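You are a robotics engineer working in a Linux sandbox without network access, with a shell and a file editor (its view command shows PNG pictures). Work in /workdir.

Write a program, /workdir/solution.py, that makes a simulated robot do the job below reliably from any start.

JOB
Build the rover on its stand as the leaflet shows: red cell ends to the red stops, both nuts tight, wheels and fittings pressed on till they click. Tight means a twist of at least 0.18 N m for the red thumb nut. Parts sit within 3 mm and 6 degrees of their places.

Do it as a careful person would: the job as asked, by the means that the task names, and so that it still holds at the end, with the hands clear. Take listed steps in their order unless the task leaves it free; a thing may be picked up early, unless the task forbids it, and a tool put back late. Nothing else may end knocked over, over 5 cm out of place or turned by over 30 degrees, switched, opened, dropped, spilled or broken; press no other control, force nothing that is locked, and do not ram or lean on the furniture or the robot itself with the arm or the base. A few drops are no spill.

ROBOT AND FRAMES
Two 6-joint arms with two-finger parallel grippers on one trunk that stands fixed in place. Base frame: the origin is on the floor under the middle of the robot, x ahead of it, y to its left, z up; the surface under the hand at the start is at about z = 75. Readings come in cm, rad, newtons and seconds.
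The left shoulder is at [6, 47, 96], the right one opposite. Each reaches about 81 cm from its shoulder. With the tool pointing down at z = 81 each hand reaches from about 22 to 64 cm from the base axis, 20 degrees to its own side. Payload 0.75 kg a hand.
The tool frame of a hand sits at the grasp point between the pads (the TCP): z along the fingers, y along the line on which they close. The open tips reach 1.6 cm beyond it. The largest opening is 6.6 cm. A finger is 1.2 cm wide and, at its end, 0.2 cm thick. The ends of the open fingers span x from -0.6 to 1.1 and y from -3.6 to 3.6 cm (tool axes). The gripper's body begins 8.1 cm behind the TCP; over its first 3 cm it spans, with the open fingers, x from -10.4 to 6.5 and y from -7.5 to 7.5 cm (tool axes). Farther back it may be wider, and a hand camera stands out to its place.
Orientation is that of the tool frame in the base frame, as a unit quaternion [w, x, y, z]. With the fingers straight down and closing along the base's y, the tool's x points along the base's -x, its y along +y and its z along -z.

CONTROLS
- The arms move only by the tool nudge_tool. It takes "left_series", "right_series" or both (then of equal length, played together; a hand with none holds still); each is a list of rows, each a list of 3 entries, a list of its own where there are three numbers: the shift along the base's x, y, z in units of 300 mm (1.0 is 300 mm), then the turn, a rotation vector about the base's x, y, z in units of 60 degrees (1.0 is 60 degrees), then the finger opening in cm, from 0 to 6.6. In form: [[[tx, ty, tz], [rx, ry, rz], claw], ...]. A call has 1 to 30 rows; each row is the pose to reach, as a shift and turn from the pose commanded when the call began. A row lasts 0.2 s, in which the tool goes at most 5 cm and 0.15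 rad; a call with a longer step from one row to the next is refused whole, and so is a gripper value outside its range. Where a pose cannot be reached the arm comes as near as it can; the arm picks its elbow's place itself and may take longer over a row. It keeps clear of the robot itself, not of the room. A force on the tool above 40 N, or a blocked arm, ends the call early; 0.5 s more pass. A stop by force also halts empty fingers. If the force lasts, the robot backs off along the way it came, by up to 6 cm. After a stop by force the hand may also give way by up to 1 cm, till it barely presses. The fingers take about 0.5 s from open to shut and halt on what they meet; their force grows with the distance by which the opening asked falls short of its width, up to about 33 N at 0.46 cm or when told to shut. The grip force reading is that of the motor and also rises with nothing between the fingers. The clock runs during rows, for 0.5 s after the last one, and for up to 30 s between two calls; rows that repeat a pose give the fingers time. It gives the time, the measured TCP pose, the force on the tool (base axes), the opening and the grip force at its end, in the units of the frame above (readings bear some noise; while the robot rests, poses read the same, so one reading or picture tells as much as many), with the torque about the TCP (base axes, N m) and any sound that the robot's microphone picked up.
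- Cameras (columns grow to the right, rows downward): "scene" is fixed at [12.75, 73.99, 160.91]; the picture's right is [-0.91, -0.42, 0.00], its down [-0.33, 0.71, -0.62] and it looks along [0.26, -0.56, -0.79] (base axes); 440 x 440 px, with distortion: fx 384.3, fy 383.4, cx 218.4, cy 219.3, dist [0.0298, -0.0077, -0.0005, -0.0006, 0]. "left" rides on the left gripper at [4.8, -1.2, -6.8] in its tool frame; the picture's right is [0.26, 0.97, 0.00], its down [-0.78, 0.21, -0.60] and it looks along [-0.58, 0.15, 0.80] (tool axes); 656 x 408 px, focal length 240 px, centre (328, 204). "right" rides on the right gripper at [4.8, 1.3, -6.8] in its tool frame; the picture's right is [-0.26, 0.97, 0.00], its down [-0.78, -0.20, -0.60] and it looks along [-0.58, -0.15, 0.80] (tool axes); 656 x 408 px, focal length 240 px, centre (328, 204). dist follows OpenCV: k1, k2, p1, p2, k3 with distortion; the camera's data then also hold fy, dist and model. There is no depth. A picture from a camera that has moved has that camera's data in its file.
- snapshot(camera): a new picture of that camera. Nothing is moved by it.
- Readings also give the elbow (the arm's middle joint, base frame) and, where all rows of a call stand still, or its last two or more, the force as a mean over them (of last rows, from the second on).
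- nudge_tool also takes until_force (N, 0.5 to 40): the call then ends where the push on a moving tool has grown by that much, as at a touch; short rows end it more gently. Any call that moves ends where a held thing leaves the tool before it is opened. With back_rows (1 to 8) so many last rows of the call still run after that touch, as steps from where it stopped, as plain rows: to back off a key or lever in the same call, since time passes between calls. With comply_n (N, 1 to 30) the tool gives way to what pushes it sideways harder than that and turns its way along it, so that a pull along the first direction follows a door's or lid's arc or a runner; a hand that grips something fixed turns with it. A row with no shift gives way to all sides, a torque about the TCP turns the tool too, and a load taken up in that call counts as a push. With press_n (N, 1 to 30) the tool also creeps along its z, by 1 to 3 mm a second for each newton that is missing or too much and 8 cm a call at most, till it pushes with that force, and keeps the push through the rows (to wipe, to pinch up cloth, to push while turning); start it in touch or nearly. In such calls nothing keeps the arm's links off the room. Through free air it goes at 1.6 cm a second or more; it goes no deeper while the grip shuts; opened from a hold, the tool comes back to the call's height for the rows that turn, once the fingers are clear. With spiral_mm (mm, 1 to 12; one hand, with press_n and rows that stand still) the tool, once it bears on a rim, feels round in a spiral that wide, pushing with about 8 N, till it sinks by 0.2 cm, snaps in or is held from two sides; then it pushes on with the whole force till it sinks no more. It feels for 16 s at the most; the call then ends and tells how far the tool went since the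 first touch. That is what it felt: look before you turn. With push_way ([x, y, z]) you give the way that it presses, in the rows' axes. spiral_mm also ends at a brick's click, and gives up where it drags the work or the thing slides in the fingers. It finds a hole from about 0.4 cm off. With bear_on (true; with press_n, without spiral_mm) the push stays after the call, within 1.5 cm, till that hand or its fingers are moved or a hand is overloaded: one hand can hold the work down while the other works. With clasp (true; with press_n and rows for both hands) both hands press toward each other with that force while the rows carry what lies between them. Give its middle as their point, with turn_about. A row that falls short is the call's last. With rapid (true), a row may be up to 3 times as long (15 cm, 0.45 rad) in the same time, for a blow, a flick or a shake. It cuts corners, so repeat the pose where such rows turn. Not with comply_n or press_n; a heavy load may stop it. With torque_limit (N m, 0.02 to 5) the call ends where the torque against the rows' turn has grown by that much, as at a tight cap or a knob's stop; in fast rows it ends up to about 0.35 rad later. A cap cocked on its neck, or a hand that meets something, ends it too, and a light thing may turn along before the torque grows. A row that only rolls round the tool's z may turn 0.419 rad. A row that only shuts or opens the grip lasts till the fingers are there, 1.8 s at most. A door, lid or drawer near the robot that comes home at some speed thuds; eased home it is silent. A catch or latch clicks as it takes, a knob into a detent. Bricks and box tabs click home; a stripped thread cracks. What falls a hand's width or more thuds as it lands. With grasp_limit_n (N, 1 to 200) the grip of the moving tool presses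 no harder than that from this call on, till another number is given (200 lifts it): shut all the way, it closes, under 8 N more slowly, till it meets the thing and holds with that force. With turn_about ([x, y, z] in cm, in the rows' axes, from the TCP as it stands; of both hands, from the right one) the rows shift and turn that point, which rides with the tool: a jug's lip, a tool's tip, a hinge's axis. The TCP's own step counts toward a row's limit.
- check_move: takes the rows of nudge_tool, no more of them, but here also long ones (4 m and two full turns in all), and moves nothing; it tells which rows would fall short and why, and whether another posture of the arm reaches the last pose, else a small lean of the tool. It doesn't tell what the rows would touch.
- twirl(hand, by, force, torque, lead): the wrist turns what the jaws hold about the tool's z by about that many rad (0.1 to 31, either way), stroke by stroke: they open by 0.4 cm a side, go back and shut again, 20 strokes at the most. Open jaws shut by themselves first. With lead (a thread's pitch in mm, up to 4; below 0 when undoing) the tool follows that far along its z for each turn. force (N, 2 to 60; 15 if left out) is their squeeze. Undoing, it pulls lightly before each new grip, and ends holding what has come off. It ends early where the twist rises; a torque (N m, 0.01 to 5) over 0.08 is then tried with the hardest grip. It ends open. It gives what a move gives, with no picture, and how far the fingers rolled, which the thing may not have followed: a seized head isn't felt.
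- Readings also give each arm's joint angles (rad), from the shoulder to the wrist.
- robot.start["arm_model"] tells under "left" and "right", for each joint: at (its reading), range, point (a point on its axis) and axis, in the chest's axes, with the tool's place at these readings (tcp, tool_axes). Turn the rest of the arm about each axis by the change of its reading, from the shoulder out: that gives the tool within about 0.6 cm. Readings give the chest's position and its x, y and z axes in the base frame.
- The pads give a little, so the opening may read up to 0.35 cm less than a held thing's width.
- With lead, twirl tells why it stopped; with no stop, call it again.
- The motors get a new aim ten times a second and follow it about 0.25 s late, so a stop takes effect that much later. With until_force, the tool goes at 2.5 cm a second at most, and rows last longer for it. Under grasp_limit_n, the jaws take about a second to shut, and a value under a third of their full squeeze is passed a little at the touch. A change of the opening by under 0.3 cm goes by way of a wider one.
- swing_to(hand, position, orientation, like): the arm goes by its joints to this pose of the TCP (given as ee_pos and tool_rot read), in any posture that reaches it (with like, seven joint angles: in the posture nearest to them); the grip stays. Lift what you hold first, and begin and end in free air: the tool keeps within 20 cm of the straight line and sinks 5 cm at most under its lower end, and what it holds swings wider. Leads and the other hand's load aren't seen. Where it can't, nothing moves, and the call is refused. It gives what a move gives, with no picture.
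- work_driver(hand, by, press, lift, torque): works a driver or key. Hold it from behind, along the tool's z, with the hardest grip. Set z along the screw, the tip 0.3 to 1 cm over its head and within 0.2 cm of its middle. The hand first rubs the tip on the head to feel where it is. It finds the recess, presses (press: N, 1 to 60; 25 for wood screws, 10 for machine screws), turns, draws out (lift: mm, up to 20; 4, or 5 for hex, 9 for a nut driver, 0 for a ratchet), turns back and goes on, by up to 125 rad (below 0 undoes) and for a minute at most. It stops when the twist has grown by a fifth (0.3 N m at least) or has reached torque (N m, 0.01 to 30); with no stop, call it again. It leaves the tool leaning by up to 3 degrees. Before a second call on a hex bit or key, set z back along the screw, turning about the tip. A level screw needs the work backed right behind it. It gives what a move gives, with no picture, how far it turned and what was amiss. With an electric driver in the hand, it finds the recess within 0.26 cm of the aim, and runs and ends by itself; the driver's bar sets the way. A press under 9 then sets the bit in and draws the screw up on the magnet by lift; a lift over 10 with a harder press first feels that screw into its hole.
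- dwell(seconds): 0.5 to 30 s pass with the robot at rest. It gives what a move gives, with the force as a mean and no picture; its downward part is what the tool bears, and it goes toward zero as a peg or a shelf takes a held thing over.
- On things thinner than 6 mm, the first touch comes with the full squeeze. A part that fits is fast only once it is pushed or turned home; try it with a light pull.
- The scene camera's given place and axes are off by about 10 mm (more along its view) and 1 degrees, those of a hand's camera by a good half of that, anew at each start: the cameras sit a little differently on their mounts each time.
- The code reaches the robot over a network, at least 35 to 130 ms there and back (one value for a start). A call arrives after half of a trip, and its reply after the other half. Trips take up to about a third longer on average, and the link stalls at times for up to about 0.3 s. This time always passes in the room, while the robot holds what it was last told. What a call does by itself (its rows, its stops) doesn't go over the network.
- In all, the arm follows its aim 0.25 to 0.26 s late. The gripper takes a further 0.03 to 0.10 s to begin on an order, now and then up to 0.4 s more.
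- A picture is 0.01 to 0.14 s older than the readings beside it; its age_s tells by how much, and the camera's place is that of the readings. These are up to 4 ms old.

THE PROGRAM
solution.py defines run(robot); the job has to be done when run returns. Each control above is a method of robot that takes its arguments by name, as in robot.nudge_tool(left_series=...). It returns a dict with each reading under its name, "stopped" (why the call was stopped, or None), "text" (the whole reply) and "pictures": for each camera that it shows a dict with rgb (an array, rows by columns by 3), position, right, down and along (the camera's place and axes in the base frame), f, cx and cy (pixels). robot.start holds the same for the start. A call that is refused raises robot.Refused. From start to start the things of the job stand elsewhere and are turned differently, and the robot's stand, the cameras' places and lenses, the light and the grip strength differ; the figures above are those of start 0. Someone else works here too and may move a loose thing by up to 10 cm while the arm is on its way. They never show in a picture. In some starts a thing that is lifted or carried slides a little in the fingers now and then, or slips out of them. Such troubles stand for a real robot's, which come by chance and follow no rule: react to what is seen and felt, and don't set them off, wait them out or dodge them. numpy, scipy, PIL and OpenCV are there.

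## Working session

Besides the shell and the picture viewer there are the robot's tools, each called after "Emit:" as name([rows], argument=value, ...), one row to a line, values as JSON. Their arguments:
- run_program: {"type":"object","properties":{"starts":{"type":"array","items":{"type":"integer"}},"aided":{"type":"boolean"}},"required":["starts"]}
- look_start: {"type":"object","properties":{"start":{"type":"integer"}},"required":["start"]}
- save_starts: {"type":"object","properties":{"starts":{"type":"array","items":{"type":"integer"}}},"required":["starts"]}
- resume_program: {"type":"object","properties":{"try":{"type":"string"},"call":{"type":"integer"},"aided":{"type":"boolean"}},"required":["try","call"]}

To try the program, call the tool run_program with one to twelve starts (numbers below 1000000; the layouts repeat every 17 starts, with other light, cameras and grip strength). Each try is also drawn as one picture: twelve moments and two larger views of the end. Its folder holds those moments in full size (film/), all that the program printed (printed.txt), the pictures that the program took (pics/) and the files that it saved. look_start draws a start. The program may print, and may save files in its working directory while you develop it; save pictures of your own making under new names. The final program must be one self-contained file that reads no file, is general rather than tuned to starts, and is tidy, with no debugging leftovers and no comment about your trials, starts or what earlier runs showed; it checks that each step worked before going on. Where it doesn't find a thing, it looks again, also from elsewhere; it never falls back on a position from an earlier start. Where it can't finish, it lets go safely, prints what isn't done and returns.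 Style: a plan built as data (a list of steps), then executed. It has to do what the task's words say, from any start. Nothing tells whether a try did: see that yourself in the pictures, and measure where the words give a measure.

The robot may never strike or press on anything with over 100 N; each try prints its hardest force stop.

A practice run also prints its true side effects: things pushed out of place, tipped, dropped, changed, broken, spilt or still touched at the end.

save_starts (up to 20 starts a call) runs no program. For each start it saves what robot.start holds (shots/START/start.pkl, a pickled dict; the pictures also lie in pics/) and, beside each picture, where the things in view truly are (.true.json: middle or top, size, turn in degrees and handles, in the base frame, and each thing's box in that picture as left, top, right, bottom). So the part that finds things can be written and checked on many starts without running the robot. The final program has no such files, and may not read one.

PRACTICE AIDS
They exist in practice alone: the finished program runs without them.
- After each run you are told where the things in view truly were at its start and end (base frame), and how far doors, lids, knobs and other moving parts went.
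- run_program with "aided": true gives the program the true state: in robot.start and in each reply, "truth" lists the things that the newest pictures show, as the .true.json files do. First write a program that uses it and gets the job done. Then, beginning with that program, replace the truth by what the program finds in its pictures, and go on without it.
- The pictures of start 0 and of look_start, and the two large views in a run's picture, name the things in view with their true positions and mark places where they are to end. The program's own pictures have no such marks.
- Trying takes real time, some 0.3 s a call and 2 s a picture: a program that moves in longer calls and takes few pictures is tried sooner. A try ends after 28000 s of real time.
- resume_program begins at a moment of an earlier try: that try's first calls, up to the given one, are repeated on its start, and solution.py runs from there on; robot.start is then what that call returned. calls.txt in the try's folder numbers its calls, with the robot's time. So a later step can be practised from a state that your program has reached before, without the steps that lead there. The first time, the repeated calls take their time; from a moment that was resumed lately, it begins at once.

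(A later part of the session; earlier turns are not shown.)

```bash
cd /workdir; cat src/e_world.py
```

```text
# ---------------------------------------------------------------- what is known, and how well

def lever(offset):
    """Turns a step about one point into the same step about the point that lies offset from it."""
    x, y, z = offset
    out = np.eye(6)
    out[:3, 3:] = [[0, z, -y], [-z, 0, x], [y, -x, 0]]
    return out


def both(axes):
    return np.kron(np.eye(2), axes[:3, :3])


class Filter:
    """A Kalman filter over the errors of all frames: the arms, their cameras and the things."""

    def __init__(self):
        self.covariance, self.frames = np.zeros((0, 0)), []

    def enrol(self, frame, covariance):
        old = len(self.covariance)
        self.covariance = np.pad(self.covariance, (0, len(covariance)))
        self.covariance[old:, old:] = covariance
        self.frames.append(frame)
        return slice(old, len(self.covariance))

    def rewrite(self, slot, slopes, noise):
        """Makes the errors in a slot a linear function of the present errors, plus noise."""
        rows = slopes @ self.covariance
        own = rows @ slopes.T + noise
        self.covariance[slot], self.covariance[:, slot] = rows, rows.T
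        self.covariance[slot, slot] = own

    def correct(self, slopes, information, pull):
        shared = self.covariance @ slopes.T
        gain = shared @ np.linalg.inv(np.eye(len(slopes)) + information @ slopes @ shared)
        self.covariance -= gain @ information @ shared.T
        self.covariance = (self.covariance + self.covariance.T) / 2
        change = gain @ pull
        for frame in self.frames:
            frame.adjust(change[frame.slot])


class Frame:
    """An estimated pose that rides on a parent frame, or stands in the room if it has none."""

    def __init__(self, estimator, parent, local, covariance):
        self.filter, self.parent, self.local = estimator, parent, local
        self.slot = estimator.enrol(self, covariance)

    @property
    def pose(self):
        return self.local if self.parent is None else self.parent.pose @ self.local

    def adjust(self, change):
        self.local = moved(self.local, change)

    def slopes(self, about):
        """The frame's step about a point, for unit errors in the filter."""
        if self.parent is None:
            out, axes = np.zeros((6, len(self.filter.covariance))), np.eye(4)
        else:
            out, axes = self.parent.slopes(about), self.parent.pose
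        out[:, self.slot] += lever(about - self.pose[:3, 3]) @ both(axes)
        return out

    def doubt(self, other, about=None):
        """Slopes and covariance of this frame's step as seen from another."""
        about = self.pose[:3, 3] if about is None else about
        slopes = self.slopes(about) - (0 if other is None else other.slopes(about))
        return slopes, slopes @ self.filter.covariance @ slopes.T

    def attach(self, parent, noise):
        """Lets the frame ride on another from now on; the noise is in base axes."""
        outer = np.eye(4) if parent is None else parent.pose
        axes = both(outer).T
        self.filter.rewrite(self.slot, axes @ self.doubt(parent)[0], axes @ noise @ axes.T)
        self.parent, self.local = parent, inv(outer) @ self.pose

    def loosen(self, noise):
        """Lets the frame have moved by some amount, given in base axes."""
        axes = np.eye(6) if self.parent is None else both(self.parent.pose).T
        self.filter.covariance[self.slot, self.slot] += axes @ noise @ axes.T

    def reset(self, parent, local, covariance):
        self.parent, self.local = parent, local
        self.filter.rewrite(self.slot, np.zeros((6, len(self.filter.covariance))), covariance)

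    def measure(self, other, found, guess, covariance, floor):
        """Takes in a fit, made from a guess with that covariance, whose own error is at least floor."""
        pull = found.information @ step_between(self.pose, found.pose) + np.linalg.solve(covariance, step_between(guess, found.pose))
        damping = np.linalg.inv(np.eye(6) + found.information @ floor)
        self.filter.correct(self.doubt(other)[0], damping @ found.information, damping @ pull)

    def confine(self, where, covariance):
        """Takes in that the frame's parent holds it near some pose."""
        self.measure(self.parent, Fit(where, information=np.linalg.inv(covariance)), where, covariance, 0 * covariance)


class ToolFrame(Frame):
    """The true pose of a tool: its reading, corrected for the joints' offsets and a small local error."""

    OFFSETS, WOBBLE = np.eye(6) * (1.7 * DEG) ** 2, spread(0.08, 0.25)

    def __init__(self, estimator, linkage):
        self.filter, self.linkage, self.parent = estimator, linkage, None
        self.offsets, self.wobble, self.joints, self.read, self.local = np.zeros(6), np.zeros(6), None, None, None
        self.slot = estimator.enrol(self, np.kron(np.diag([1, 0]), self.OFFSETS) + np.kron(np.diag([0, 1]), self.WOBBLE))

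    def take(self, joints, place):
        if self.joints is not None:
            travel = np.abs(joints - self.joints).max()
            kept = np.exp(-travel / 0.5 - 0.02 * (travel > 0.0025))
            slopes = np.zeros((6, len(self.filter.covariance)))
            slot = slice(self.slot.start + 6, self.slot.stop)
            slopes[:, slot] = kept * np.eye(6)
            self.filter.rewrite(slot, slopes, (1 - kept ** 2) * self.WOBBLE)
            self.wobble = kept * self.wobble
        self.read = pose(place, self.linkage.tool(joints)[:3, :3])
        exact = self.linkage.joints(self.read)
        self.joints = exact if np.abs(exact - joints).max() < 0.01 else joints
        self.adjust(np.zeros(12))

    def adjust(self, change):
        self.offsets, self.wobble = self.offsets + change[:6], self.wobble + change[6:]
        if self.joints is not None:
            bent = self.linkage.tool(self.joints + self.offsets) @ inv(self.linkage.tool(self.joints))
            self.local = moved(bent @ self.read, self.wobble)

    def joints_for(self, tools):
        """The joint readings at which the tool truly has some poses."""
        tools = np.array(tools)
        tools[..., :3, 3] -= self.wobble[:3]
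        tools[..., :3, :3] = turn(-self.wobble[3:]) @ tools[..., :3, :3]
        return self.linkage.joints(tools) - self.offsets

    def pose_at(self, joints):
        return moved(self.linkage.tool(joints + self.offsets), self.wobble)

    def slopes(self, about):
        out = np.zeros((6, len(self.filter.covariance)))
        out[:, self.slot] = lever(about - self.local[:3, 3]) @ np.c_[self.linkage.jacobian(self.joints + self.offsets), np.eye(6)]
        return out


class Thing(Frame):
    def __init__(self, estimator, kind):
        super().__init__(estimator, None, np.eye(4), np.eye(6))
        self.kind, self.credit, self.seen_in, self.taken, self.fitted = kind, 0.0, None, False, False

    @property
    def middle(self):
        return carry(self.pose, self.kind.middle)

    def solids(self):
        return placed(self.kind.solids, self.pose)

    def spin(self, toward):
        """Turns the frame as near to some pose as the thing's symmetry allows."""
        own = inv(self.pose) @ toward
        angle = np.arctan2(own[1, 0] - own[0, 1], own[0, 0] + own[1, 1])
        self.local = self.local @ rot_z(angle if self.kind.round else PI * round(angle / PI))

    def might_be(self, where, seen_from):
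        offset = carry(where, self.kind.middle) - self.middle
        covariance = self.doubt(seen_from, self.middle)[1][:3, :3] + 0.4 ** 2 * np.eye(3)
        axes = [2] if self.kind.round else [0, 1, 2]
        alike = (np.abs if self.kind is STAND else np.array)((where[:3, axes] * self.pose[:3, axes]).sum(0))
        return offset @ np.linalg.solve(covariance, offset) < 16 and alike.min() > 0.9


class Candidate:
    """A fit of some kind of thing in one view."""

    def __init__(self, quality, found, guess, covariance, camera):
        self.quality, self.found, self.guess, self.covariance, self.camera = quality, found, guess, covariance, camera

    def seen_from(self, camera):
        """Fit, guess and covariance for a newer estimate of the camera's pose."""
        since = camera @ inv(self.camera)
        axes, old = both(since), self.found
        found = Fit(since @ old.pose, old.score, old.count, axes @ old.information @ axes.T)
        return found, since @ self.guess, axes @ self.covariance @ axes.T


def camera_of(picture):
    axes = np.array([picture[name] for name in ("right", "down", "along")]).T
    return pose(picture["position"], Rotation.from_matrix(axes).as_matrix())


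class Eye:
    """A hand's tool frame and the camera that rides on it."""

    MOUNT = spread([0.35, 0.3, 0.6], 0.45)

    def __init__(self, estimator, side, reply):
        self.side, self.linkage = side, Linkage(side)
        self.tool = ToolFrame(estimator, self.linkage)
        self.take(reply)
        self.mount = inv(self.tool.read) @ camera_of(reply["pictures"][side])
        self.lens = Frame(estimator, self.tool, self.mount, self.MOUNT)
        self.greys, self.calibrations = [], 0

    def take(self, reply):
        self.tool.take(np.delete(reply[self.side + "_joint angles"], 2), reply[self.side + "_ee_pos"])
        self.gap = reply[self.side + "_finger_gap"]

    def aim(self, view):
        """Gives a view the newest estimate of where it was taken from."""
        view.camera = self.lens.pose
        view.blockers = placed(fingers(self.gap) + knuckles(self.gap), self.tool.pose)

    def view(self, picture):
        read = camera_of(picture) @ inv(self.mount)
        self.tool.take(self.linkage.joints(read), read[:3, 3])
        pixels = picture["rgb"][::4, ::4].reshape(-1, 3).astype(float)
        pale = pixels[(pixels.max(1) > 70) & (pixels.min(1) > 0.65 * pixels.max(1))]
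        if len(pale) > 500 and len(self.greys) < 12:
            self.greys.append(np.median(pale, 0))
        view = View(picture, self.lens.pose, GREY / np.median(self.greys or [GREY], 0))
        self.aim(view)
        view.block(view.blockers)
        return view

    def calibrate(self, view):
        """Finds the camera's place on the hand from the outline of the fingers."""
        view.camera, view.blockers = self.lens.pose, []
        tool = self.tool.pose
        covariance = 1.5 * self.tool.doubt(self.lens)[1] + spread(0.03, 0.1)
        ends = fingers(self.gap, (TIP[2], -2.2))
        guesses = [moved(tool, np.linalg.cholesky(covariance) @ offset)
                   for offset in np.random.default_rng(0).normal(size=(4, 6)) * [[0], [.7], [.7], [.7]]]
        found, guess = max(((fit([view], ends, guess, covariance, rounds=4, riders=fingers(self.gap, (-2.2, -6))), guess)
                            for guess in guesses), key=lambda pair: pair[0].score)
        if found.score > 0.62:
            self.tool.measure(self.lens, found, guess, covariance, spread([0.04, 0.03, 0.08], 0.4))
        self.aim(view)
        view.block(view.blockers)
        return found.score


def sight_errors(camera, kind, where, quality):
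    """The least error of a thing's pose as found in one picture."""
    middle = carry(where, kind.middle)
    way = middle - camera[:3, 3]
    across = 0.3 * norm(way) / 240 / min(quality, 1) ** 2.5
    floor = spread(across, 1.5 * across / kind.size / DEG)
    floor[:3, :3] += np.outer(way, way) * (across / kind.size) ** 2
    arm = lever(where[:3, 3] - middle)
    return arm @ floor @ arm.T


class World:
    """The things that were found, and how pictures bear on them."""

    def __init__(self):
        self.filter, self.things, self.hints = Filter(), [], []

    def of(self, kind):
        return [thing for thing in self.things if thing.kind is kind]

    def riders(self, base):
        """The parts that are fitted on a thing, or on one another upon it."""
        direct = [thing for thing in self.things if thing.parent is base]
        return direct + [rider for thing in direct for rider in self.riders(thing)]

    def in_front(self, view, middle, size, without=(), seen_in=None):
        """The solids of the things that may hide a ball; with seen_in, only of things seen in that view."""
        eye, out = view.camera[:3, 3], []
        way, distance = unit(middle - eye), norm(middle - eye)
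        for thing in self.things:
            offset = thing.middle - eye
            along = offset @ way
            if thing not in without and seen_in in (None, thing.seen_in) and along - thing.kind.size < distance + size \
                    and norm(offset - along * way) < thing.kind.size + size * max(along, 0) / distance + 0.5:
                out += thing.solids()
        return out

    def observe(self, eye, view, thing, slack=None, least=0.62):
        """Measures a thing where it is believed to be: True if seen, False if not there, None if out of sight."""
        eye.aim(view)
        kind, where = thing.kind, thing.pose
        if (thing.middle - view.camera[:3, 3]) @ view.camera[:3, 2] < 1:
            return None
        riders = self.riders(thing) if kind is not STAND else []
        load = [solid for rider in riders for solid in placed(rider.kind.solids, inv(where) @ rider.pose)]
        others = self.in_front(view, thing.middle, kind.size, [thing, *riders])
        share = filling(view, kind, where, others)[1]
        covariance = 3 * thing.doubt(eye.lens)[1] + spread(0.04, 0.4) + (0 if slack is None else slack)
        sideways = view.camera[:3, :2].T @ thing.doubt(eye.lens, thing.middle)[1][:3, :3] @ view.camera[:3, :2]
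        if share < 0.15 or np.sqrt(np.trace(sideways)) > 0.05 * norm(thing.middle - view.camera[:3, 3]):
            return None
        found = fit([view], kind.solids + load, where, covariance, others)
        quality = found.score * filling(view, kind, found.pose, others + placed(load, found.pose))[0] / kind.clarity
        self.last = found, quality, share
        if found.count < 25 or quality < least:
            return False if share > 0.5 else None
        if slack is not None:
            thing.loosen(slack)
        thing.measure(eye.lens, found, where, covariance, sight_errors(view.camera, kind, where, quality * share ** 0.3))
        thing.credit, thing.seen_in = thing.credit + quality * share, view
        return True

    def check_ends(self, eye, view, thing):
        """Turns a thing end for end if the picture suits that better."""
        eye.aim(view)
        kind, covariance = thing.kind, spread(0.25, 3)
        others, found = self.in_front(view, thing.middle, kind.size, [thing]), []
        for guess in [thing.pose] + kind.twins(thing.pose):
            result = fit([view], kind.solids, guess, covariance, others)
            quality = result.score * filling(view, kind, result.pose, others)[0] / kind.clarity
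            found.append(Candidate(quality, result, guess, covariance, view.camera))
        if found[-1].quality > found[0].quality + 0.04:
            self.adopt(eye, view, thing, found[-1], True)

    def candidates(self, eye, view, kind, rests, wanted, without=None):
        """Fits of a kind of thing that lies somewhere in view, the best first."""
        eye.aim(view)
        out, camera = [], view.camera[:3, 3]
        taken = view.cover([s for thing in self.things if thing.seen_in is view for s in thing.solids()])
        for rest in rests:
            guesses = scan(view, kind, rest, wanted, taken, 2 + kind.count)
            for guess in guesses + [other for guess in guesses[:kind.count + 1] for other in kind.twins(guess)]:
                middle = carry(guess, kind.middle)
                others = self.in_front(view, middle, kind.size, [without], view)
                if filling(view, kind, guess, others)[1] < 0.4:
                    continue
                own = eye.lens.doubt(None, middle)[1]
                way = (middle - camera) / (camera[2] - middle[2]) * np.sqrt(own[2, 2] + 0.3)
                covariance = spread(0.3 + 0.03 * kind.size, (2.5, 2.5, 7))
                covariance[:3, :3] += np.outer(way, way)
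                covariance[3:5, 3:5] += own[3:5, 3:5]
                arm = lever(guess[:3, 3] - middle)
                covariance = arm @ covariance @ arm.T
                for depth in (0, -1.2, 1.2) if norm(way) * kind.size > 8 else (0,):
                    start = pose(depth * way) @ guess
                    found = fit([view], kind.solids, start, covariance, others, rounds=4, tries=2500)
                    fill, share = filling(view, kind, found.pose, others)
                    if found.count >= 20 and share > (0.5 if kind.size > 8 else 0.65):
                        quality = found.score * fill / kind.clarity * min(1, 0.5 + 0.7 * share)
                        out.append(Candidate(quality, found, start, covariance, view.camera))
        return sorted(out, key=lambda candidate: -candidate.quality)

    def overlapping(self, kind, where):
        """The known things that fill some of the room which such a thing would take."""
        apart = [norm(thing.middle - carry(where, kind.middle)) for thing in self.things]
        return [thing for thing, distance in zip(self.things, apart) if distance < 1.7 or distance < thing.kind.size + kind.size
                and (thing.kind.hull.distance(carry(inv(thing.pose) @ where, kind.coarse)) < 0.3).mean() > 0.3]

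    def adopt(self, eye, view, thing, candidate, afresh):
        """Measures a thing by a candidate; afresh forgets all but that it lies on the table or on a tray."""
        eye.aim(view)
        found, guess, covariance = candidate.seen_from(view.camera)
        kind = thing.kind
        if afresh:
            height, lean = kind.flatness
            rest = max(kind.rests, key=lambda rest: rest[2, :3] @ guess[2, :3])
            level = pose(carry(found.pose, kind.middle), turn_onto(found.pose[:3, :3] @ rest[2, :3], UP) @ found.pose[:3, :3])
            level[2, 3] = TABLE + kind.raised + carry(rest, kind.middle)[2]
            thing.reset(None, level @ pose(-kind.middle), spread((20, 20, height), (lean, lean, 40)))
            thing.credit = 0
        elif kind.round or kind is STAND:
            thing.spin(found.pose)
        floor = sight_errors(view.camera, kind, found.pose, 0.85 * candidate.quality)
        thing.measure(eye.lens, found, guess, covariance, floor)
        thing.credit, thing.seen_in = thing.credit + candidate.quality, view

    def discover(self, eye, view, kind, rests):
        """Takes in the things of a kind that a view shows and that weren't yet seen in it."""
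        for candidate in self.candidates(eye, view, kind, rests, lambda cells: cells[:, 0] > 0):
            eye.aim(view)
            where = candidate.seen_from(view.camera)[0].pose
            rivals = self.overlapping(kind, where)
            if any(rival.seen_in is view for rival in rivals):
                continue
            if candidate.quality < 0.76:
                if candidate.quality > 0.4:
                    self.hints.append((candidate.quality, kind, where))
                continue
            same = [thing for thing in self.of(kind) if thing.seen_in is not view and thing.might_be(where, eye.lens)]
            if len(same) == 1:
                self.adopt(eye, view, same[0], candidate, False)
            elif not same and all(rival.credit < candidate.quality * (3 if rival.kind is kind else 1) for rival in rivals):
                self.things = [thing for thing in self.things if thing not in rivals] + [Thing(self.filter, kind)]
                self.adopt(eye, view, self.things[-1], candidate, True)
```

```bash
cd /workdir; cat src/f_arm.py src/g_planner.py
```

```text
# ---------------------------------------------------------------- moving an arm

class Trouble(Exception):
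    """Something didn't go as planned; the step may be tried anew."""


class Arm(Eye):
    """Moves by joint readings. Friction leaves each joint behind its command, so the rows lead by that much."""

    PLAY = np.array([4.6, 3.0, 6.8, 2.0, 2.2, 4.5]) / 1000
    PLAY_PER_CM = np.array([0, 0.17, 0, 0, 0, 0]) / 1000
    SAG = np.array([0, 19.0, 8.4, 0.5, 2.0, -1.3]) / 1000
    SCATTER = np.array([2.0, 2.0, 3.0, 2.5, 3.0, 3.0]) / 1000
    STIFFNESS = np.array([170, 190, 175, 50, 50, 15.0])

    def __init__(self, robot, estimator, side):
        self.robot = robot
        super().__init__(estimator, side, robot.start)
        self.claw, self.held, self.grip, self.heard = WIDEST, None, None, ""
        self.sag = self.SAG.copy()
        self.lose_command()

    @property
    def joints(self):
        return self.tool.joints

    @property
    def pose(self):
        return self.tool.pose

    def take(self, reply):
        super().take(reply)
        self.force, self.torque = (np.array(reply[self.side + name]) for name in ("_contact_force", "_torque"))

    def lose_command(self):
        """Guesses the commanded joints after a call that left them unknown."""
        self.command, self.sag_doubt = self.joints - self.sag, np.full(6, 0.012 ** 2)

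    def call(self, control, **arguments):
        reply = getattr(self.robot, control)(**arguments)
        self.take(reply)
        self.heard += " " + str(reply.get("heard") or "")
        return reply

    def send(self, commands, **options):
        """Leads the commanded joints through some postures; tells why the arm stopped early, if it did."""
        tools = [self.linkage.tool(self.command)]
        for command in commands:
            tools += list(between(tools[-1], self.linkage.tool(command), 4.9, 0.147))
        while len(tools) > 1:
            rows = []
            for tool in tools[1:31]:
                step = step_between(tools[0], tool)
                if norm(step[3:]) > 2.8:
                    break
                rows.append([(step[:3] / 30).tolist(), (step[3:] * 3 / PI).tolist(), float(self.claw)])
            stopped = self.call("nudge_tool", **{self.side + "_series": rows}, **options)["stopped"]
            if stopped:
                self.lose_command()
                return stopped
            tools = tools[len(rows):]
        self.command = commands[-1]
        return None

    def play(self, posture):
        tool = self.linkage.tool(posture)
        return self.PLAY + self.PLAY_PER_CM * norm((tool[:3, 3] - 12 * tool[:3, 2] - self.linkage.shoulder)[:2])

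    def follow(self, path, push=None, **options):
        """Goes through postures, one a row. With push (N for each row, base axes) it is taken to end in touch."""
        lead, last, commands, before = np.zeros(6), self.joints, [], self.joints
        for k, posture in enumerate(path):
            moving = np.abs(posture - last) > 0.0009
            lead, last = np.where(moving, np.sign(posture - last), lead), np.where(moving, posture, last)
            extra = 0 if push is None else self.linkage.jacobian(posture)[:3].T @ push[k] / 100 / self.STIFFNESS
            commands.append(posture - self.sag + lead * self.play(posture) + extra)
        stopped = self.send(commands + commands[-1:], **options)
        self.sag_doubt = self.sag_doubt + (0.02 * np.abs(self.joints - before).max()) ** 2 + 0.0009 ** 2
        if not stopped and push is None:
            off = self.joints - path[-1]
            off += (lead == 0) * np.sign(off) * self.play(path[-1])
            gain = ((lead != 0) | (np.abs(self.joints - before) > 0.004)) / (1 + self.SCATTER ** 2 / self.sag_doubt)
            self.sag, self.sag_doubt = self.sag + gain * off, (1 - gain) * self.sag_doubt
        return stopped

    def postures(self, tools):
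        path = self.tool.joints_for(tools)
        if (path < LOWEST).any() or (path > HIGHEST).any() or (path[:, 2] + self.tool.offsets[2] < CRANK + 0.05).any() \
                or np.abs(np.diff(np.r_[[self.joints], path], axis=0)).max() > 1:
            raise Trouble("a pose is out of reach")
        return path

    def line(self, *targets, stride=1.5):
        """Goes straight to poses through free air."""
        tools = [self.pose]
        for target in targets:
            tools += list(between(tools[-1], target, stride, 0.1))
        self.free(self.postures(tools[1:]))

    def free(self, path):
        stopped = self.follow(path)
        if stopped:
            raise Trouble(f"the {self.side} arm stopped: {stopped}")

    def bear(self, target, force=(0, 0, 0), stride=0.3):
        """Goes straight to a pose where it may touch something, then adds a push in small steps."""
        path = self.postures(between(self.pose, target, stride, 0.05))
        count = int(np.ceil(norm(force) / 3))
        pushes = [np.zeros(3)] * len(path) + [np.array(force) * (k + 1) / count for k in range(count)]
        stopped = self.follow(np.concatenate([path, *[path[-1:]] * count]), pushes)
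        if stopped:
            raise Trouble(f"the {self.side} arm stopped: {stopped}")

    def miss(self, target, point=TIP):
        return carry(target, point) - carry(self.pose, point)

    def settle(self, target, tolerance, along=None, point=TIP):
        """Corrects the pose till a point of the hand is near its aim; along one direction it may be farther off."""
        for attempt in range(12):
            miss = self.miss(target, point)
            if along is not None:
                miss -= 0.7 * along * (miss @ along)
            if norm(miss) < tolerance * (1 + attempt / 12) and norm(step_between(self.pose, target)[3:]) < 0.7 * DEG:
                return
            self.line(target)

    def jaws(self, opening, **options):
        self.claw = float(np.clip(opening, 0, WIDEST))
        self.send([self.command], **options)

    def relax(self):
        """Takes the command back to where the arm is, so that it no longer pushes."""
        self.send([self.joints - self.sag])

    def snapshot(self):
        return self.view(self.robot.snapshot(camera=self.side)["pictures"][self.side])


# ---------------------------------------------------------------- grips, and room for the hand

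X, Y, Z = np.eye(3)
SPINS = np.array([rot_z(k * PI / 20) for k in range(40)])


@functools.cache
def hand_shape(gap):
    solids = fingers(gap) + knuckles(gap) + HAND_BODY
    return np.array([s.planes for s in solids]), np.concatenate([s.corners for s in solids])


def clearance(tool, gap, points):
    """How far some points are from the fingers and from the rest of the hand."""
    local = (points - tool[:3, 3]) @ tool[:3, :3]
    local = local[(np.abs(local[:, :2]) < (13, 10)).all(1) & (local[:, 2] < 3.5) & (local[:, 2] > -26)]
    planes = hand_shape(round(gap, 1))[0]
    distance = (local @ planes[..., :3].reshape(-1, 3).T + planes[..., 3].ravel()).reshape(-1, len(planes), 6).max(2)
    return distance[:, :2].min(initial=2), distance[:, 2:].min(initial=2.5)


def headroom(tools, gap):
    """How high the fingers and the rest of the hand are over the table."""
    heights = tools[..., 2, :3] @ hand_shape(round(gap, 1))[1].T + tools[..., 2, 3:] - TABLE
    return heights[..., :16].min(-1), heights[..., 16:].min(-1)


def crowding(finger_room, body_room):
    cost = 2 * ramp(finger_room, 0.35, 0) ** 2 + 3 * ramp(body_room, 2.2, 0.4) ** 2
    return np.where((finger_room > 0) & (body_room > 0.4), cost, np.inf)


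class Grip:
    """A way to hold a thing: the tool's pose in the thing's frame, the thing's width there and the opening before."""

    def __init__(self, tool, width, opening, cost):
        self.tool, self.width, self.opening, self.cost = tool, width, opening, cost


def grips(point, closing, approach, width, depth, leans=(0, 15, -15, 30, -30), room=0.6, cost=0.0, tip=TIP):
    """Grips whose tips pass a point by some depth, leaning about the line on which they close."""
    out = []
    for lean, sign in itertools.product(leans, SIGNS):
        y, z = sign * np.array(closing, float), turn(np.array(closing) * lean * DEG) @ approach
        tool = pose(point + depth * z, np.array([np.cross(y, z), y, z]).T) @ pose(-tip)
        out.append(Grip(tool, width, min(width + 2 * room, WIDEST), cost + (lean / 40) ** 2))
    return out


WIDE = (0, 15, -15, 30, -30, 42, -42)
GRIPS = {
    CHASSIS: [g for s in SIGNS for g in grips((6.2 * s, 0, 1.35), X, -Z, 3.3, 0, (0, 15, -15), 0.3)],
    MOTOR: grips((0, 0, 2.6), Y, X, 2.44, 0.5, WIDE, 0.45) + grips((0, 0, 2.6), Y, Z, 2.44, 0.5, (45, -45), cost=1)[:2]
    + grips((0, 0, 3.6), Y, -Z, 2.5, 0.5, (45,), cost=1),
    CELL: grips((0, 0, 3.25), Y, X, 1.8, 0.4, WIDE, 0.5) + grips((0, 0, 3.6), Y, -Z, 1.8, 0.4, (45,), cost=1),
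    BUMPER: grips((0.15, 0, 1.95), Y, -Z, 3.16, 0, WIDE + (52, -52)),
    DECK: [g for a in range(0, 180, 30) for g in grips((2.4, 0, 1.5), rot_z(a * DEG)[:3, 0], -Z, 2.56, 0.3)],
    NUT: grips((0, 0, 1.0), Y, -Z, 2.55, 0.3, (0, 12, -12, 24, -24, 40, -40), tip=TIP * Z),
    SENSOR: grips((-0.54, 0, 2.15), Y, -Z, 4.5, 0.55, (0, 20, -20, 35, -35, 45, -45, 50, -50, 55, -55, 70, -70, 90, -90, -110, 135, -135), 0.45),
    BOARD: [g for x in (0, -1.5, 1.5) for g in grips((x, 0, 1.19), Y, -Z, 4.8, 0.45, WIDE, cost=abs(x) / 2)],
    ANTENNA: grips((0, 0, 2.7), Y, -Z, 1.16, 0.4, WIDE + (55, -55, 70, -70), 0.8),
    LIDAR: grips((0, 0, 2.0), Y, -Z, 4.76, 0.45, WIDE + (50, -50)),
    WHEEL: grips((0, 0, 2.3), Y, X, 5.88, 0.4, (0, 8, -8, 15, -15, 22, -22, 30, -30, 42, -42, 55, -55, 90, -90)),
}


def hand_poses(arm, kind, where, obstacles, run_up=None):
    """For each grip on a thing at some pose, the least cost of holding it there, and the tool's pose for that."""
    spins, out = SPINS if kind.round else SPINS[:1], []
    for grip in GRIPS[kind]:
        tools = where @ spins @ grip.tool
        back = tools.copy()
        back[:, :3, 3] -= 3.5 * tools[:, :3, 2] if run_up is None else run_up
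        costs = strain(arm.tool.joints_for(tools)) + 0.3 * strain(arm.tool.joints_for(back)) + grip.cost / 2
        costs += 2.5 * (1 + tools[:, 2, 2]) + crowding(*headroom(tools, grip.opening))
        best = np.inf, None
        for k in np.argsort(costs):
            if costs[k] >= best[0]:
                break
            room = np.minimum(clearance(tools[k], grip.opening, obstacles), clearance(back[k], grip.opening, obstacles))
            if costs[k] + crowding(*room) < best[0]:
                best = costs[k] + crowding(*room), tools[k]
        out.append(best)
    return np.array([cost for cost, _ in out]), [tool for _, tool in out]


def joint_way(arm, postures):
    """Rows along straight lines of the joints, from the present posture through some others."""
    path = [arm.joints]
    for posture in postures:
        start = path[-1]
        tools = [arm.linkage.tool(start + (posture - start) * share) for share in np.linspace(0, 1, 7)]
        steps = np.array([step_between(a, b) for a, b in zip(tools, tools[1:])])
        count = int(6 * max(np.linalg.norm(steps[:, :3], axis=1).max() / 4.2, np.linalg.norm(steps[:, 3:], axis=1).max() / 0.13)) + 1
        path += [start + (posture - start) * (k + 1) / count for k in range(count)]
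    return np.array(path[1:-1] + [path[-1] + (path[-2] - path[-1]) * share for share in (0.4, 0.1, 0)])


def way_room(arm, path, obstacles, tree):
    """For each posture on a path, how far the hand and what it holds stay from everything else."""
    rooms = []
    for posture in path:
        tool = arm.tool.pose_at(posture)
        room = min(*clearance(tool, max(arm.gap, arm.claw), obstacles), *headroom(tool, WIDEST))
        if arm.held is not None:
            load = carry(tool @ arm.held.local, arm.held.kind.coarse)
            room = min(room, load[:, 2].min() - TABLE - 0.8, tree.query(load, distance_upper_bound=2.5)[0].min() - 0.4)
        rooms.append(room)
    return np.array(rooms)


def plan_way(arm, target, obstacles):
    """A path of postures to a tool pose that keeps clear of some points, over them if need be."""
    goal, tree, best = arm.tool.joints_for(target), cKDTree(obstacles), (-np.inf, None)
    needed = min(1.9, *way_room(arm, [arm.joints, goal], obstacles, tree) - 0.1)
    inward = unit((arm.linkage.shoulder - (target[:3, 3] + arm.pose[:3, 3]) / 2) * [1, 1, 0])
    for rise, pull in ((0, 0), (2, 0), (5, 0), (9, 0), (5, 6), (13, 6), (9, 13), (16, 13)):
        level = max(target[2, 3], arm.pose[2, 3]) + rise
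        vias = []
        for end in (arm.pose, target) if rise else ():
            for extra in (0, 2, 4, 7, 10):
                via = arm.tool.joints_for(pose((pull + extra) * inward + (level - end[2, 3]) * UP) @ end)
                if np.isfinite(strain(via)):
                    vias.append(via)
                    break
        path = joint_way(arm, vias + [goal])
        fine = np.concatenate([path, (path + np.r_[[arm.joints], path[:-1]]) / 2])
        room = way_room(arm, fine, obstacles, tree).min()
        if room >= needed:
            return path
        best = max(best, (room, path), key=lambda entry: entry[0])
    if best[0] < min(needed, 0.5):
        raise Trouble("no clear way for the hand")
    return best[1]
```

```bash
cd /workdir; cat src/h_skills.py
```

```text
# ---------------------------------------------------------------- looking, taking and setting down

PARKED = {"left": pose((30, 52, 104)) @ DOWN, "right": pose((30, -48, 104)) @ DOWN}

# Places (x, y), headings and leans from which each hand looks the table over.
SURVEY = {"left": ((41, 46, 0, -8), (33, 62, 0, -8), (31, 30, -10, -8), (45, 27, -15, 0), (33, 10, -20, -8)),
          "right": ((44, -4, 25, -5), (42, -16, 10, -8), (31, -14, 10, -8), (53, -22, 10, 12))}


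class Workshop:
    """Both arms and the world: finds things, takes them and carries them."""

    def __init__(self, robot):
        self.robot, self.world = robot, World()
        self.arms = {side: Arm(robot, self.world.filter, side) for side in ("left", "right")}
        self.spots = []

    def obstacles(self, near=None, without=None):
        """Points on all that isn't held; close together around some place."""
        out = [np.array([(63.5 + 0.25 * z, y, TABLE + z) for z in range(0, 30) for y in range(12, 60)], float)]
        for thing in self.world.things:
            if thing is not without and all(thing is not arm.held for arm in self.arms.values()):
                out.append(carry(thing.pose, thing.kind.coarse))
                if near is not None and norm(thing.middle - near) < thing.kind.size + 7:
                    fine = carry(thing.pose, thing.kind.fine)
                    out.append(fine[np.linalg.norm(fine - near, axis=1) < 7])
        return np.concatenate(out)

    def travel(self, arm, target, opening=None):
        """Takes a hand to a pose by a clear way, after getting the other one out of the way."""
        for other in self.arms.values():
            if other is not arm and min(norm((other.pose - end)[:2, 3]) for end in (target, arm.pose)) < 36 \
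                    and norm((other.pose - PARKED[other.side])[:3, 3]) > 5:
                other.free(plan_way(other, PARKED[other.side], self.obstacles()))
        path = plan_way(arm, target, self.obstacles())
        arm.claw = arm.claw if opening is None else opening
        arm.free(path)

    def look(self, arm, *first):
        """Takes a picture and measures some things in it; returns it with what came of each."""
        view = arm.snapshot()
        if arm.held is None and arm.gap > 6.4 and arm.calibrations < 5:
            arm.calibrations += arm.calibrate(view) > 0.62
        return view, *[self.world.observe(arm, view, thing) for thing in first]

    def view_from(self, arm, point, distance, slant=10, swing=0):
        """A reachable tool pose from which the camera has a point in its free middle field."""
        away = point - arm.linkage.shoulder
        for lean in range(slant, 70, 6):
            tool = rot_z(np.arctan2(away[1], away[0]) + swing * DEG) @ rot_y((16 - lean) * DEG) @ DOWN
            sight = tool[:3, :3] @ unit([-0.3, -0.13 * arm.linkage.sign, 1])
            tool[:3, 3] = point - distance * sight - tool[:3, :3] @ arm.lens.local[:3, 3]
            if strain(arm.tool.joints_for(tool)) < 2:
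                return tool
        return None

    def sweep(self, arm, tool, kinds, every_rest=False):
        """Looks from a pose: measures the known things and seeks some kinds."""
        self.travel(arm, self.within_reach(arm, tool), WIDEST)
        view = self.look(arm)[0]
        for kind in sorted(KIT, key=lambda kind: (kind.count > 1 and arm.side == "right" and not self.linked(), KIT.index(kind))):
            unseen = [thing for thing in self.world.of(kind) if not self.world.observe(arm, view, thing)]
            if kind.count > 1 and arm.side == "right" and not self.linked():
                continue
            if kind in kinds or any(exposure(view, kind, thing.pose)[2] > 0.5 for thing in unseen):
                self.world.discover(arm, view, kind, range(len(kind.rests) if every_rest else 1))

    def linked(self):
        """Whether it is known how the two arms stand to each other."""
        left, right = self.arms.values()
        return np.trace(right.tool.doubt(left.tool, np.array([45, 0, TABLE]))[1][:2, :2]) < 1.0

    def lacking(self, credit=0.0):
        return [kind for kind in KIT if sum(thing.credit > credit for thing in self.world.of(kind)) < kind.count]

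    def survey(self):
        """Finds the whole kit."""
        left, right = self.arms.values()
        for arm, views in SURVEY.items():
            arm = self.arms[arm]
            for stand in self.world.of(STAND)[:1] * (arm is right):
                for distance in (30, 36, 42):
                    tool = self.view_from(arm, stand.middle, distance, 30)
                    if tool is not None and not self.linked():
                        self.sweep(arm, tool, [])
            for x, y, yaw, lean in views:
                self.sweep(arm, pose((x, y, 98)) @ rot_z(yaw * DEG) @ rot_y(-lean * DEG) @ DOWN, self.lacking(1.6))
        for kind in self.lacking():
            self.seek(kind)
        for kind in KIT:
            for thing in sorted(self.world.of(kind), key=lambda thing: -thing.credit)[kind.count:]:
                self.world.things.remove(thing)

    def look_at(self, point, distance, slant=10, swing=0):
        """The nearest free arm that can look at a point, and the tool's pose for that."""
        for arm in sorted(self.arms.values(), key=lambda arm: norm(arm.linkage.shoulder - point)):
            tool = self.view_from(arm, point, distance, slant, swing)
            if tool is not None and arm.held is None and min(*clearance(tool, WIDEST, self.obstacles()), *headroom(tool, WIDEST)) > 1.9:
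                return arm, tool
        return None

    def seek(self, kind):
        """Looks for missing things: closely where a picture hinted at one, then all over the table."""
        hints = sorted((hint for hint in self.world.hints if hint[1] is kind), key=lambda hint: -hint[0])
        places = []
        for _, _, where in hints:
            middle = carry(where, kind.middle)
            if not self.world.overlapping(kind, where) and all(norm(middle - place) > 5 for place in places):
                places.append(middle)
        views = [(place, 19 + kind.size, 25, 0) for place in places[:4]]
        views += [(np.array([x, y, TABLE]), 28, 20, swing) for swing in (0, 40) for x in (58, 36)
                  for y in ((-30, -12, 6, 24, 42, 60, 76) if x > 40 else (76, 60, 42, 24, 6, -12, -30))]
        for view in views:
            found = self.look_at(*view) if kind in self.lacking() else None
            if found:
                self.sweep(*found, [kind], True)

    def relocate(self, arm, view, thing):
        """Seeks a thing near where it was, lying in any way; tells if it was found."""
        kind, was = thing.kind, thing.middle
        for other in self.world.things:
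            if other is not thing and other.seen_in is not view and norm(other.middle - was) < 22:
                self.world.observe(arm, view, other)
        found = self.world.candidates(arm, view, kind, range(len(kind.rests)),
                                      lambda cells: np.linalg.norm((cells - was)[:, :2], axis=1) < 16, thing)
        for candidate in found:
            if candidate.quality > 0.76 and not any(other.seen_in is view for other in self.world.overlapping(kind, candidate.found.pose)):
                self.world.adopt(arm, view, thing, candidate, True)
                return True
        return False

    def recover(self, thing):
        """Finds a thing that isn't where it was, looking from several places."""
        was = thing.middle * [1, 1, 0] + TABLE * UP
        for distance, slant, swing in ((27, 10, 0), (24, 25, 50), (24, 25, -50), (34, 15, 0), (18, 10, 0)):
            found = self.look_at(was, distance, slant, swing)
            if found:
                self.travel(*found, WIDEST)
                if self.relocate(found[0], self.look(found[0])[0], thing):
                    return
        raise Trouble(f"the {thing.kind.name} isn't to be found")

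    def costs(self, kind, where, without, run_up=None):
        """Costs and tool poses, for each arm and grip, of holding a thing at some pose."""
        middle = carry(where, kind.middle)
        obstacles = self.obstacles(middle, without)
        obstacles = obstacles[np.linalg.norm(obstacles - middle, axis=1) < 30]
        found = [hand_poses(arm, kind, where, obstacles, run_up) for arm in self.arms.values()]
        return np.concatenate([costs for costs, _ in found]), [tool for _, tools in found for tool in tools]

    def resting_places(self, thing):
        """Poses in which a thing could be set down: where it is, or where others lay."""
        kind, obstacles, out = thing.kind, self.obstacles(without=thing), []
        steady = kind.rests[kind is ANTENNA:]
        level = [rest for rest in steady if rest[2, :3] @ thing.pose[2, :3] > 0.9 or rest is steady[0]]
        for spot, rest in itertools.product(self.spots, level):
            for k in range(1 if kind.round and abs(rest[2, 2]) > 0.9 else 12):
                where = pose(spot) @ rot_z(k * PI / 6) @ pose(-carry(rest, kind.middle) * [1, 1, 0]) @ rest
                near = obstacles[np.linalg.norm(obstacles - spot, axis=1) < kind.size + 4]
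                if not len(near) or kind.hull.distance(carry(inv(where), near)).min() > 1.0:
                    out.append(where)
        return out

    def route(self, thing, goal_costs):
        """The first leg of the cheapest way to a goal: arm, grip, tool pose, and where to set the thing down, if at all."""
        kind = thing.kind
        costs, tools = self.costs(kind, thing.pose, thing)
        total, relay = costs + goal_costs, None
        if total.min() > 6:
            places = self.resting_places(thing)
            tables = [self.costs(kind, where, thing) for where in places]
            if places:
                table = np.array([entry[0] for entry in tables])
                onward = (table + goal_costs).min(1)
                onward = np.minimum(onward, (table + (table + onward[:, None]).min(0) + 4).min(1))
                sums = costs + table + onward[:, None] + 2
                if sums.min() < total.min():
                    place = sums.min(1).argmin()
                    total, relay = sums[place], places[place]
        if np.isinf(total.min()):
            raise Trouble(f"no grip takes the {kind.name} to its place")
        k, count = total.argmin(), len(GRIPS[kind])
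        return list(self.arms.values())[k // count], GRIPS[kind][k % count], tools[k], relay

    def take(self, thing, arm, grip, tool):
        """Grips and lifts a thing; tells False if a closer look shows that it lies otherwise than planned for."""
        kind, planned = thing.kind, thing.pose
        for back, opening in ((7, WIDEST), (kind.size / 3 + 1.8, max(grip.opening, min(WIDEST, grip.width + 2.5)))):
            aim = self.grip_pose(thing, grip, tool) @ shift(z=-back)
            if back == 7:
                self.travel(arm, self.within_reach(arm, aim), opening)
            else:
                arm.claw = opening
                arm.line(self.within_reach(arm, aim))
            view, seen = self.look(arm, thing)
            if back == 7 and seen:
                self.world.check_ends(arm, view, thing)
            if not seen and not self.relocate(arm, view, thing):
                self.recover(thing)
                return False
            axes = [2] if kind.round else [0, 1, 2]
            if norm(carry(planned, kind.middle) - thing.middle) > 2.5 or (planned[:3, axes] * thing.pose[:3, axes]).sum(0).min() < 0.985:
                return False
        aim = self.grip_pose(thing, grip, tool)
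        arm.claw = grip.opening
        near = aim @ shift(z=-min(back, 2.0))
        arm.line(near)
        arm.settle(near, 0.12, aim[:3, 2])
        arm.line(aim, stride=0.7)
        arm.settle(aim, 0.14)
        self.note_spot(thing)
        arm.jaws(0)
        if abs(arm.gap - grip.width + 0.12) > 0.45:
            arm.jaws(grip.opening)
            arm.line(aim @ shift(z=-4))
            thing.loosen(spread(0.5, 8))
            raise Trouble(f"the fingers missed the {kind.name}")
        thing.attach(arm.tool, spread(0.15, 3))
        arm.held, arm.grip, thing.fitted = thing, grip, False
        arm.line(self.within_reach(arm, shift(z=3.5) @ arm.pose))
        return True

    @staticmethod
    def grip_pose(thing, grip, like):
        """The tool's pose for a grip, turned about a round thing's axis so as to be like another pose."""
        if not thing.kind.round:
            return thing.pose @ grip.tool
        return nearest_spin(thing.pose, like @ inv(grip.tool)) @ grip.tool

    @staticmethod
    def within_reach(arm, tool):
        """A pose, drawn toward the shoulder as far as the arm needs."""
        inward = unit((arm.linkage.shoulder - tool[:3, 3]) * [1, 1, 0])
        for _ in range(12):
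            if arm.tool.joints_for(tool)[2] + arm.tool.offsets[2] > CRANK + 0.22:
                break
            tool = pose(0.4 * inward) @ tool
        return tool

    def note_spot(self, thing):
        """Remembers flat places that become free."""
        if thing.kind in (CHASSIS, MOTOR, CELL) and not thing.taken:
            for x in (-5, 0, 5) if thing.kind is CHASSIS else (0,):
                spot = carry(thing.pose, thing.kind.middle + x * X)
                self.spots.append(np.r_[spot[:2], TABLE + 0.4])
        thing.taken = True

    def check_hold(self, arm, *others):
        """Measures the held thing anew, as it may have slid, and other things with it."""
        thing = arm.held
        if arm.gap < arm.grip.width * 0.5 - 0.2:
            raise Trouble(f"the {thing.kind.name} slipped out")
        view = self.look(arm)[0]
        seen = [self.world.observe(arm, view, other, least=0.48) for other in others]
        if not any(self.world.observe(arm, view, thing, spread(*slack), 0.42) for slack in ((0.05, 1), (0.3, 7))):
            raise Trouble(f"the {thing.kind.name} isn't seen in the fingers")
        return view, *seen

    def in_sight(self, arm, tool, thing):
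        """What share of a thing the camera would show from a tool pose, past the hand and its load."""
        lens = Lens(tool @ arm.lens.local, middle=(328, 204), shape=(408, 656))
        lens.blockers = placed(fingers(arm.gap) + knuckles(arm.gap), tool)
        load = [] if arm.held is None else placed(arm.held.kind.solids, tool @ arm.held.local)
        return exposure(lens, thing.kind, thing.pose, load)[2] * np.isfinite(strain(arm.tool.joints_for(tool)))

    def peek(self, arm, over, base):
        """Measures a thing that the load would hide from a pose by looking past the load; tells if that was needed."""
        if self.in_sight(arm, over, base) > 0.2:
            return False
        obstacles = self.obstacles()
        tree, options = cKDTree(obstacles), []
        for aside, k in itertools.product((7, 11, 15, 19), range(8)):
            tool = pose(aside * rot_z(k * PI / 4)[:3, 0] + 3 * UP) @ over
            if way_room(arm, [arm.tool.joints_for(tool)], obstacles, tree)[0] > 1.5:
                options.append((min(self.in_sight(arm, tool, base), 0.8) - 0.015 * aside, tool))
        if options:
            self.travel(arm, max(options, key=lambda option: option[0])[1])
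        if not options or not self.check_hold(arm, base)[1]:
            raise Trouble(f"the {base.kind.name} isn't seen")
        return True

    def let_go(self, arm, parent=None):
        """Opens the fingers and draws the hand back."""
        thing = arm.held
        arm.jaws(arm.grip.opening)
        thing.attach(parent, spread(0.1, 2))
        arm.held = None
        arm.line(self.within_reach(arm, arm.pose @ shift(z=-4.5)))

    def set_down(self, arm, where):
        thing = arm.held
        tool = hand_poses(arm, thing.kind, where, self.obstacles(carry(where, thing.kind.middle)))[1][GRIPS[thing.kind].index(arm.grip)]
        self.travel(arm, self.within_reach(arm, shift(z=3) @ tool))
        self.check_hold(arm)
        aim = self.hand_for(arm, where, tool)
        arm.line(shift(z=1.2) @ aim)
        arm.line(shift(z=-0.25) @ self.hand_for(arm, where, tool), stride=0.4)
        self.let_go(arm)

    @staticmethod
    def hand_for(arm, where, like):
        """The tool's pose that gives the held thing some pose."""
        thing = arm.held
        return (nearest_spin(where, like @ thing.local) if thing.kind.round else where) @ inv(thing.local)
```

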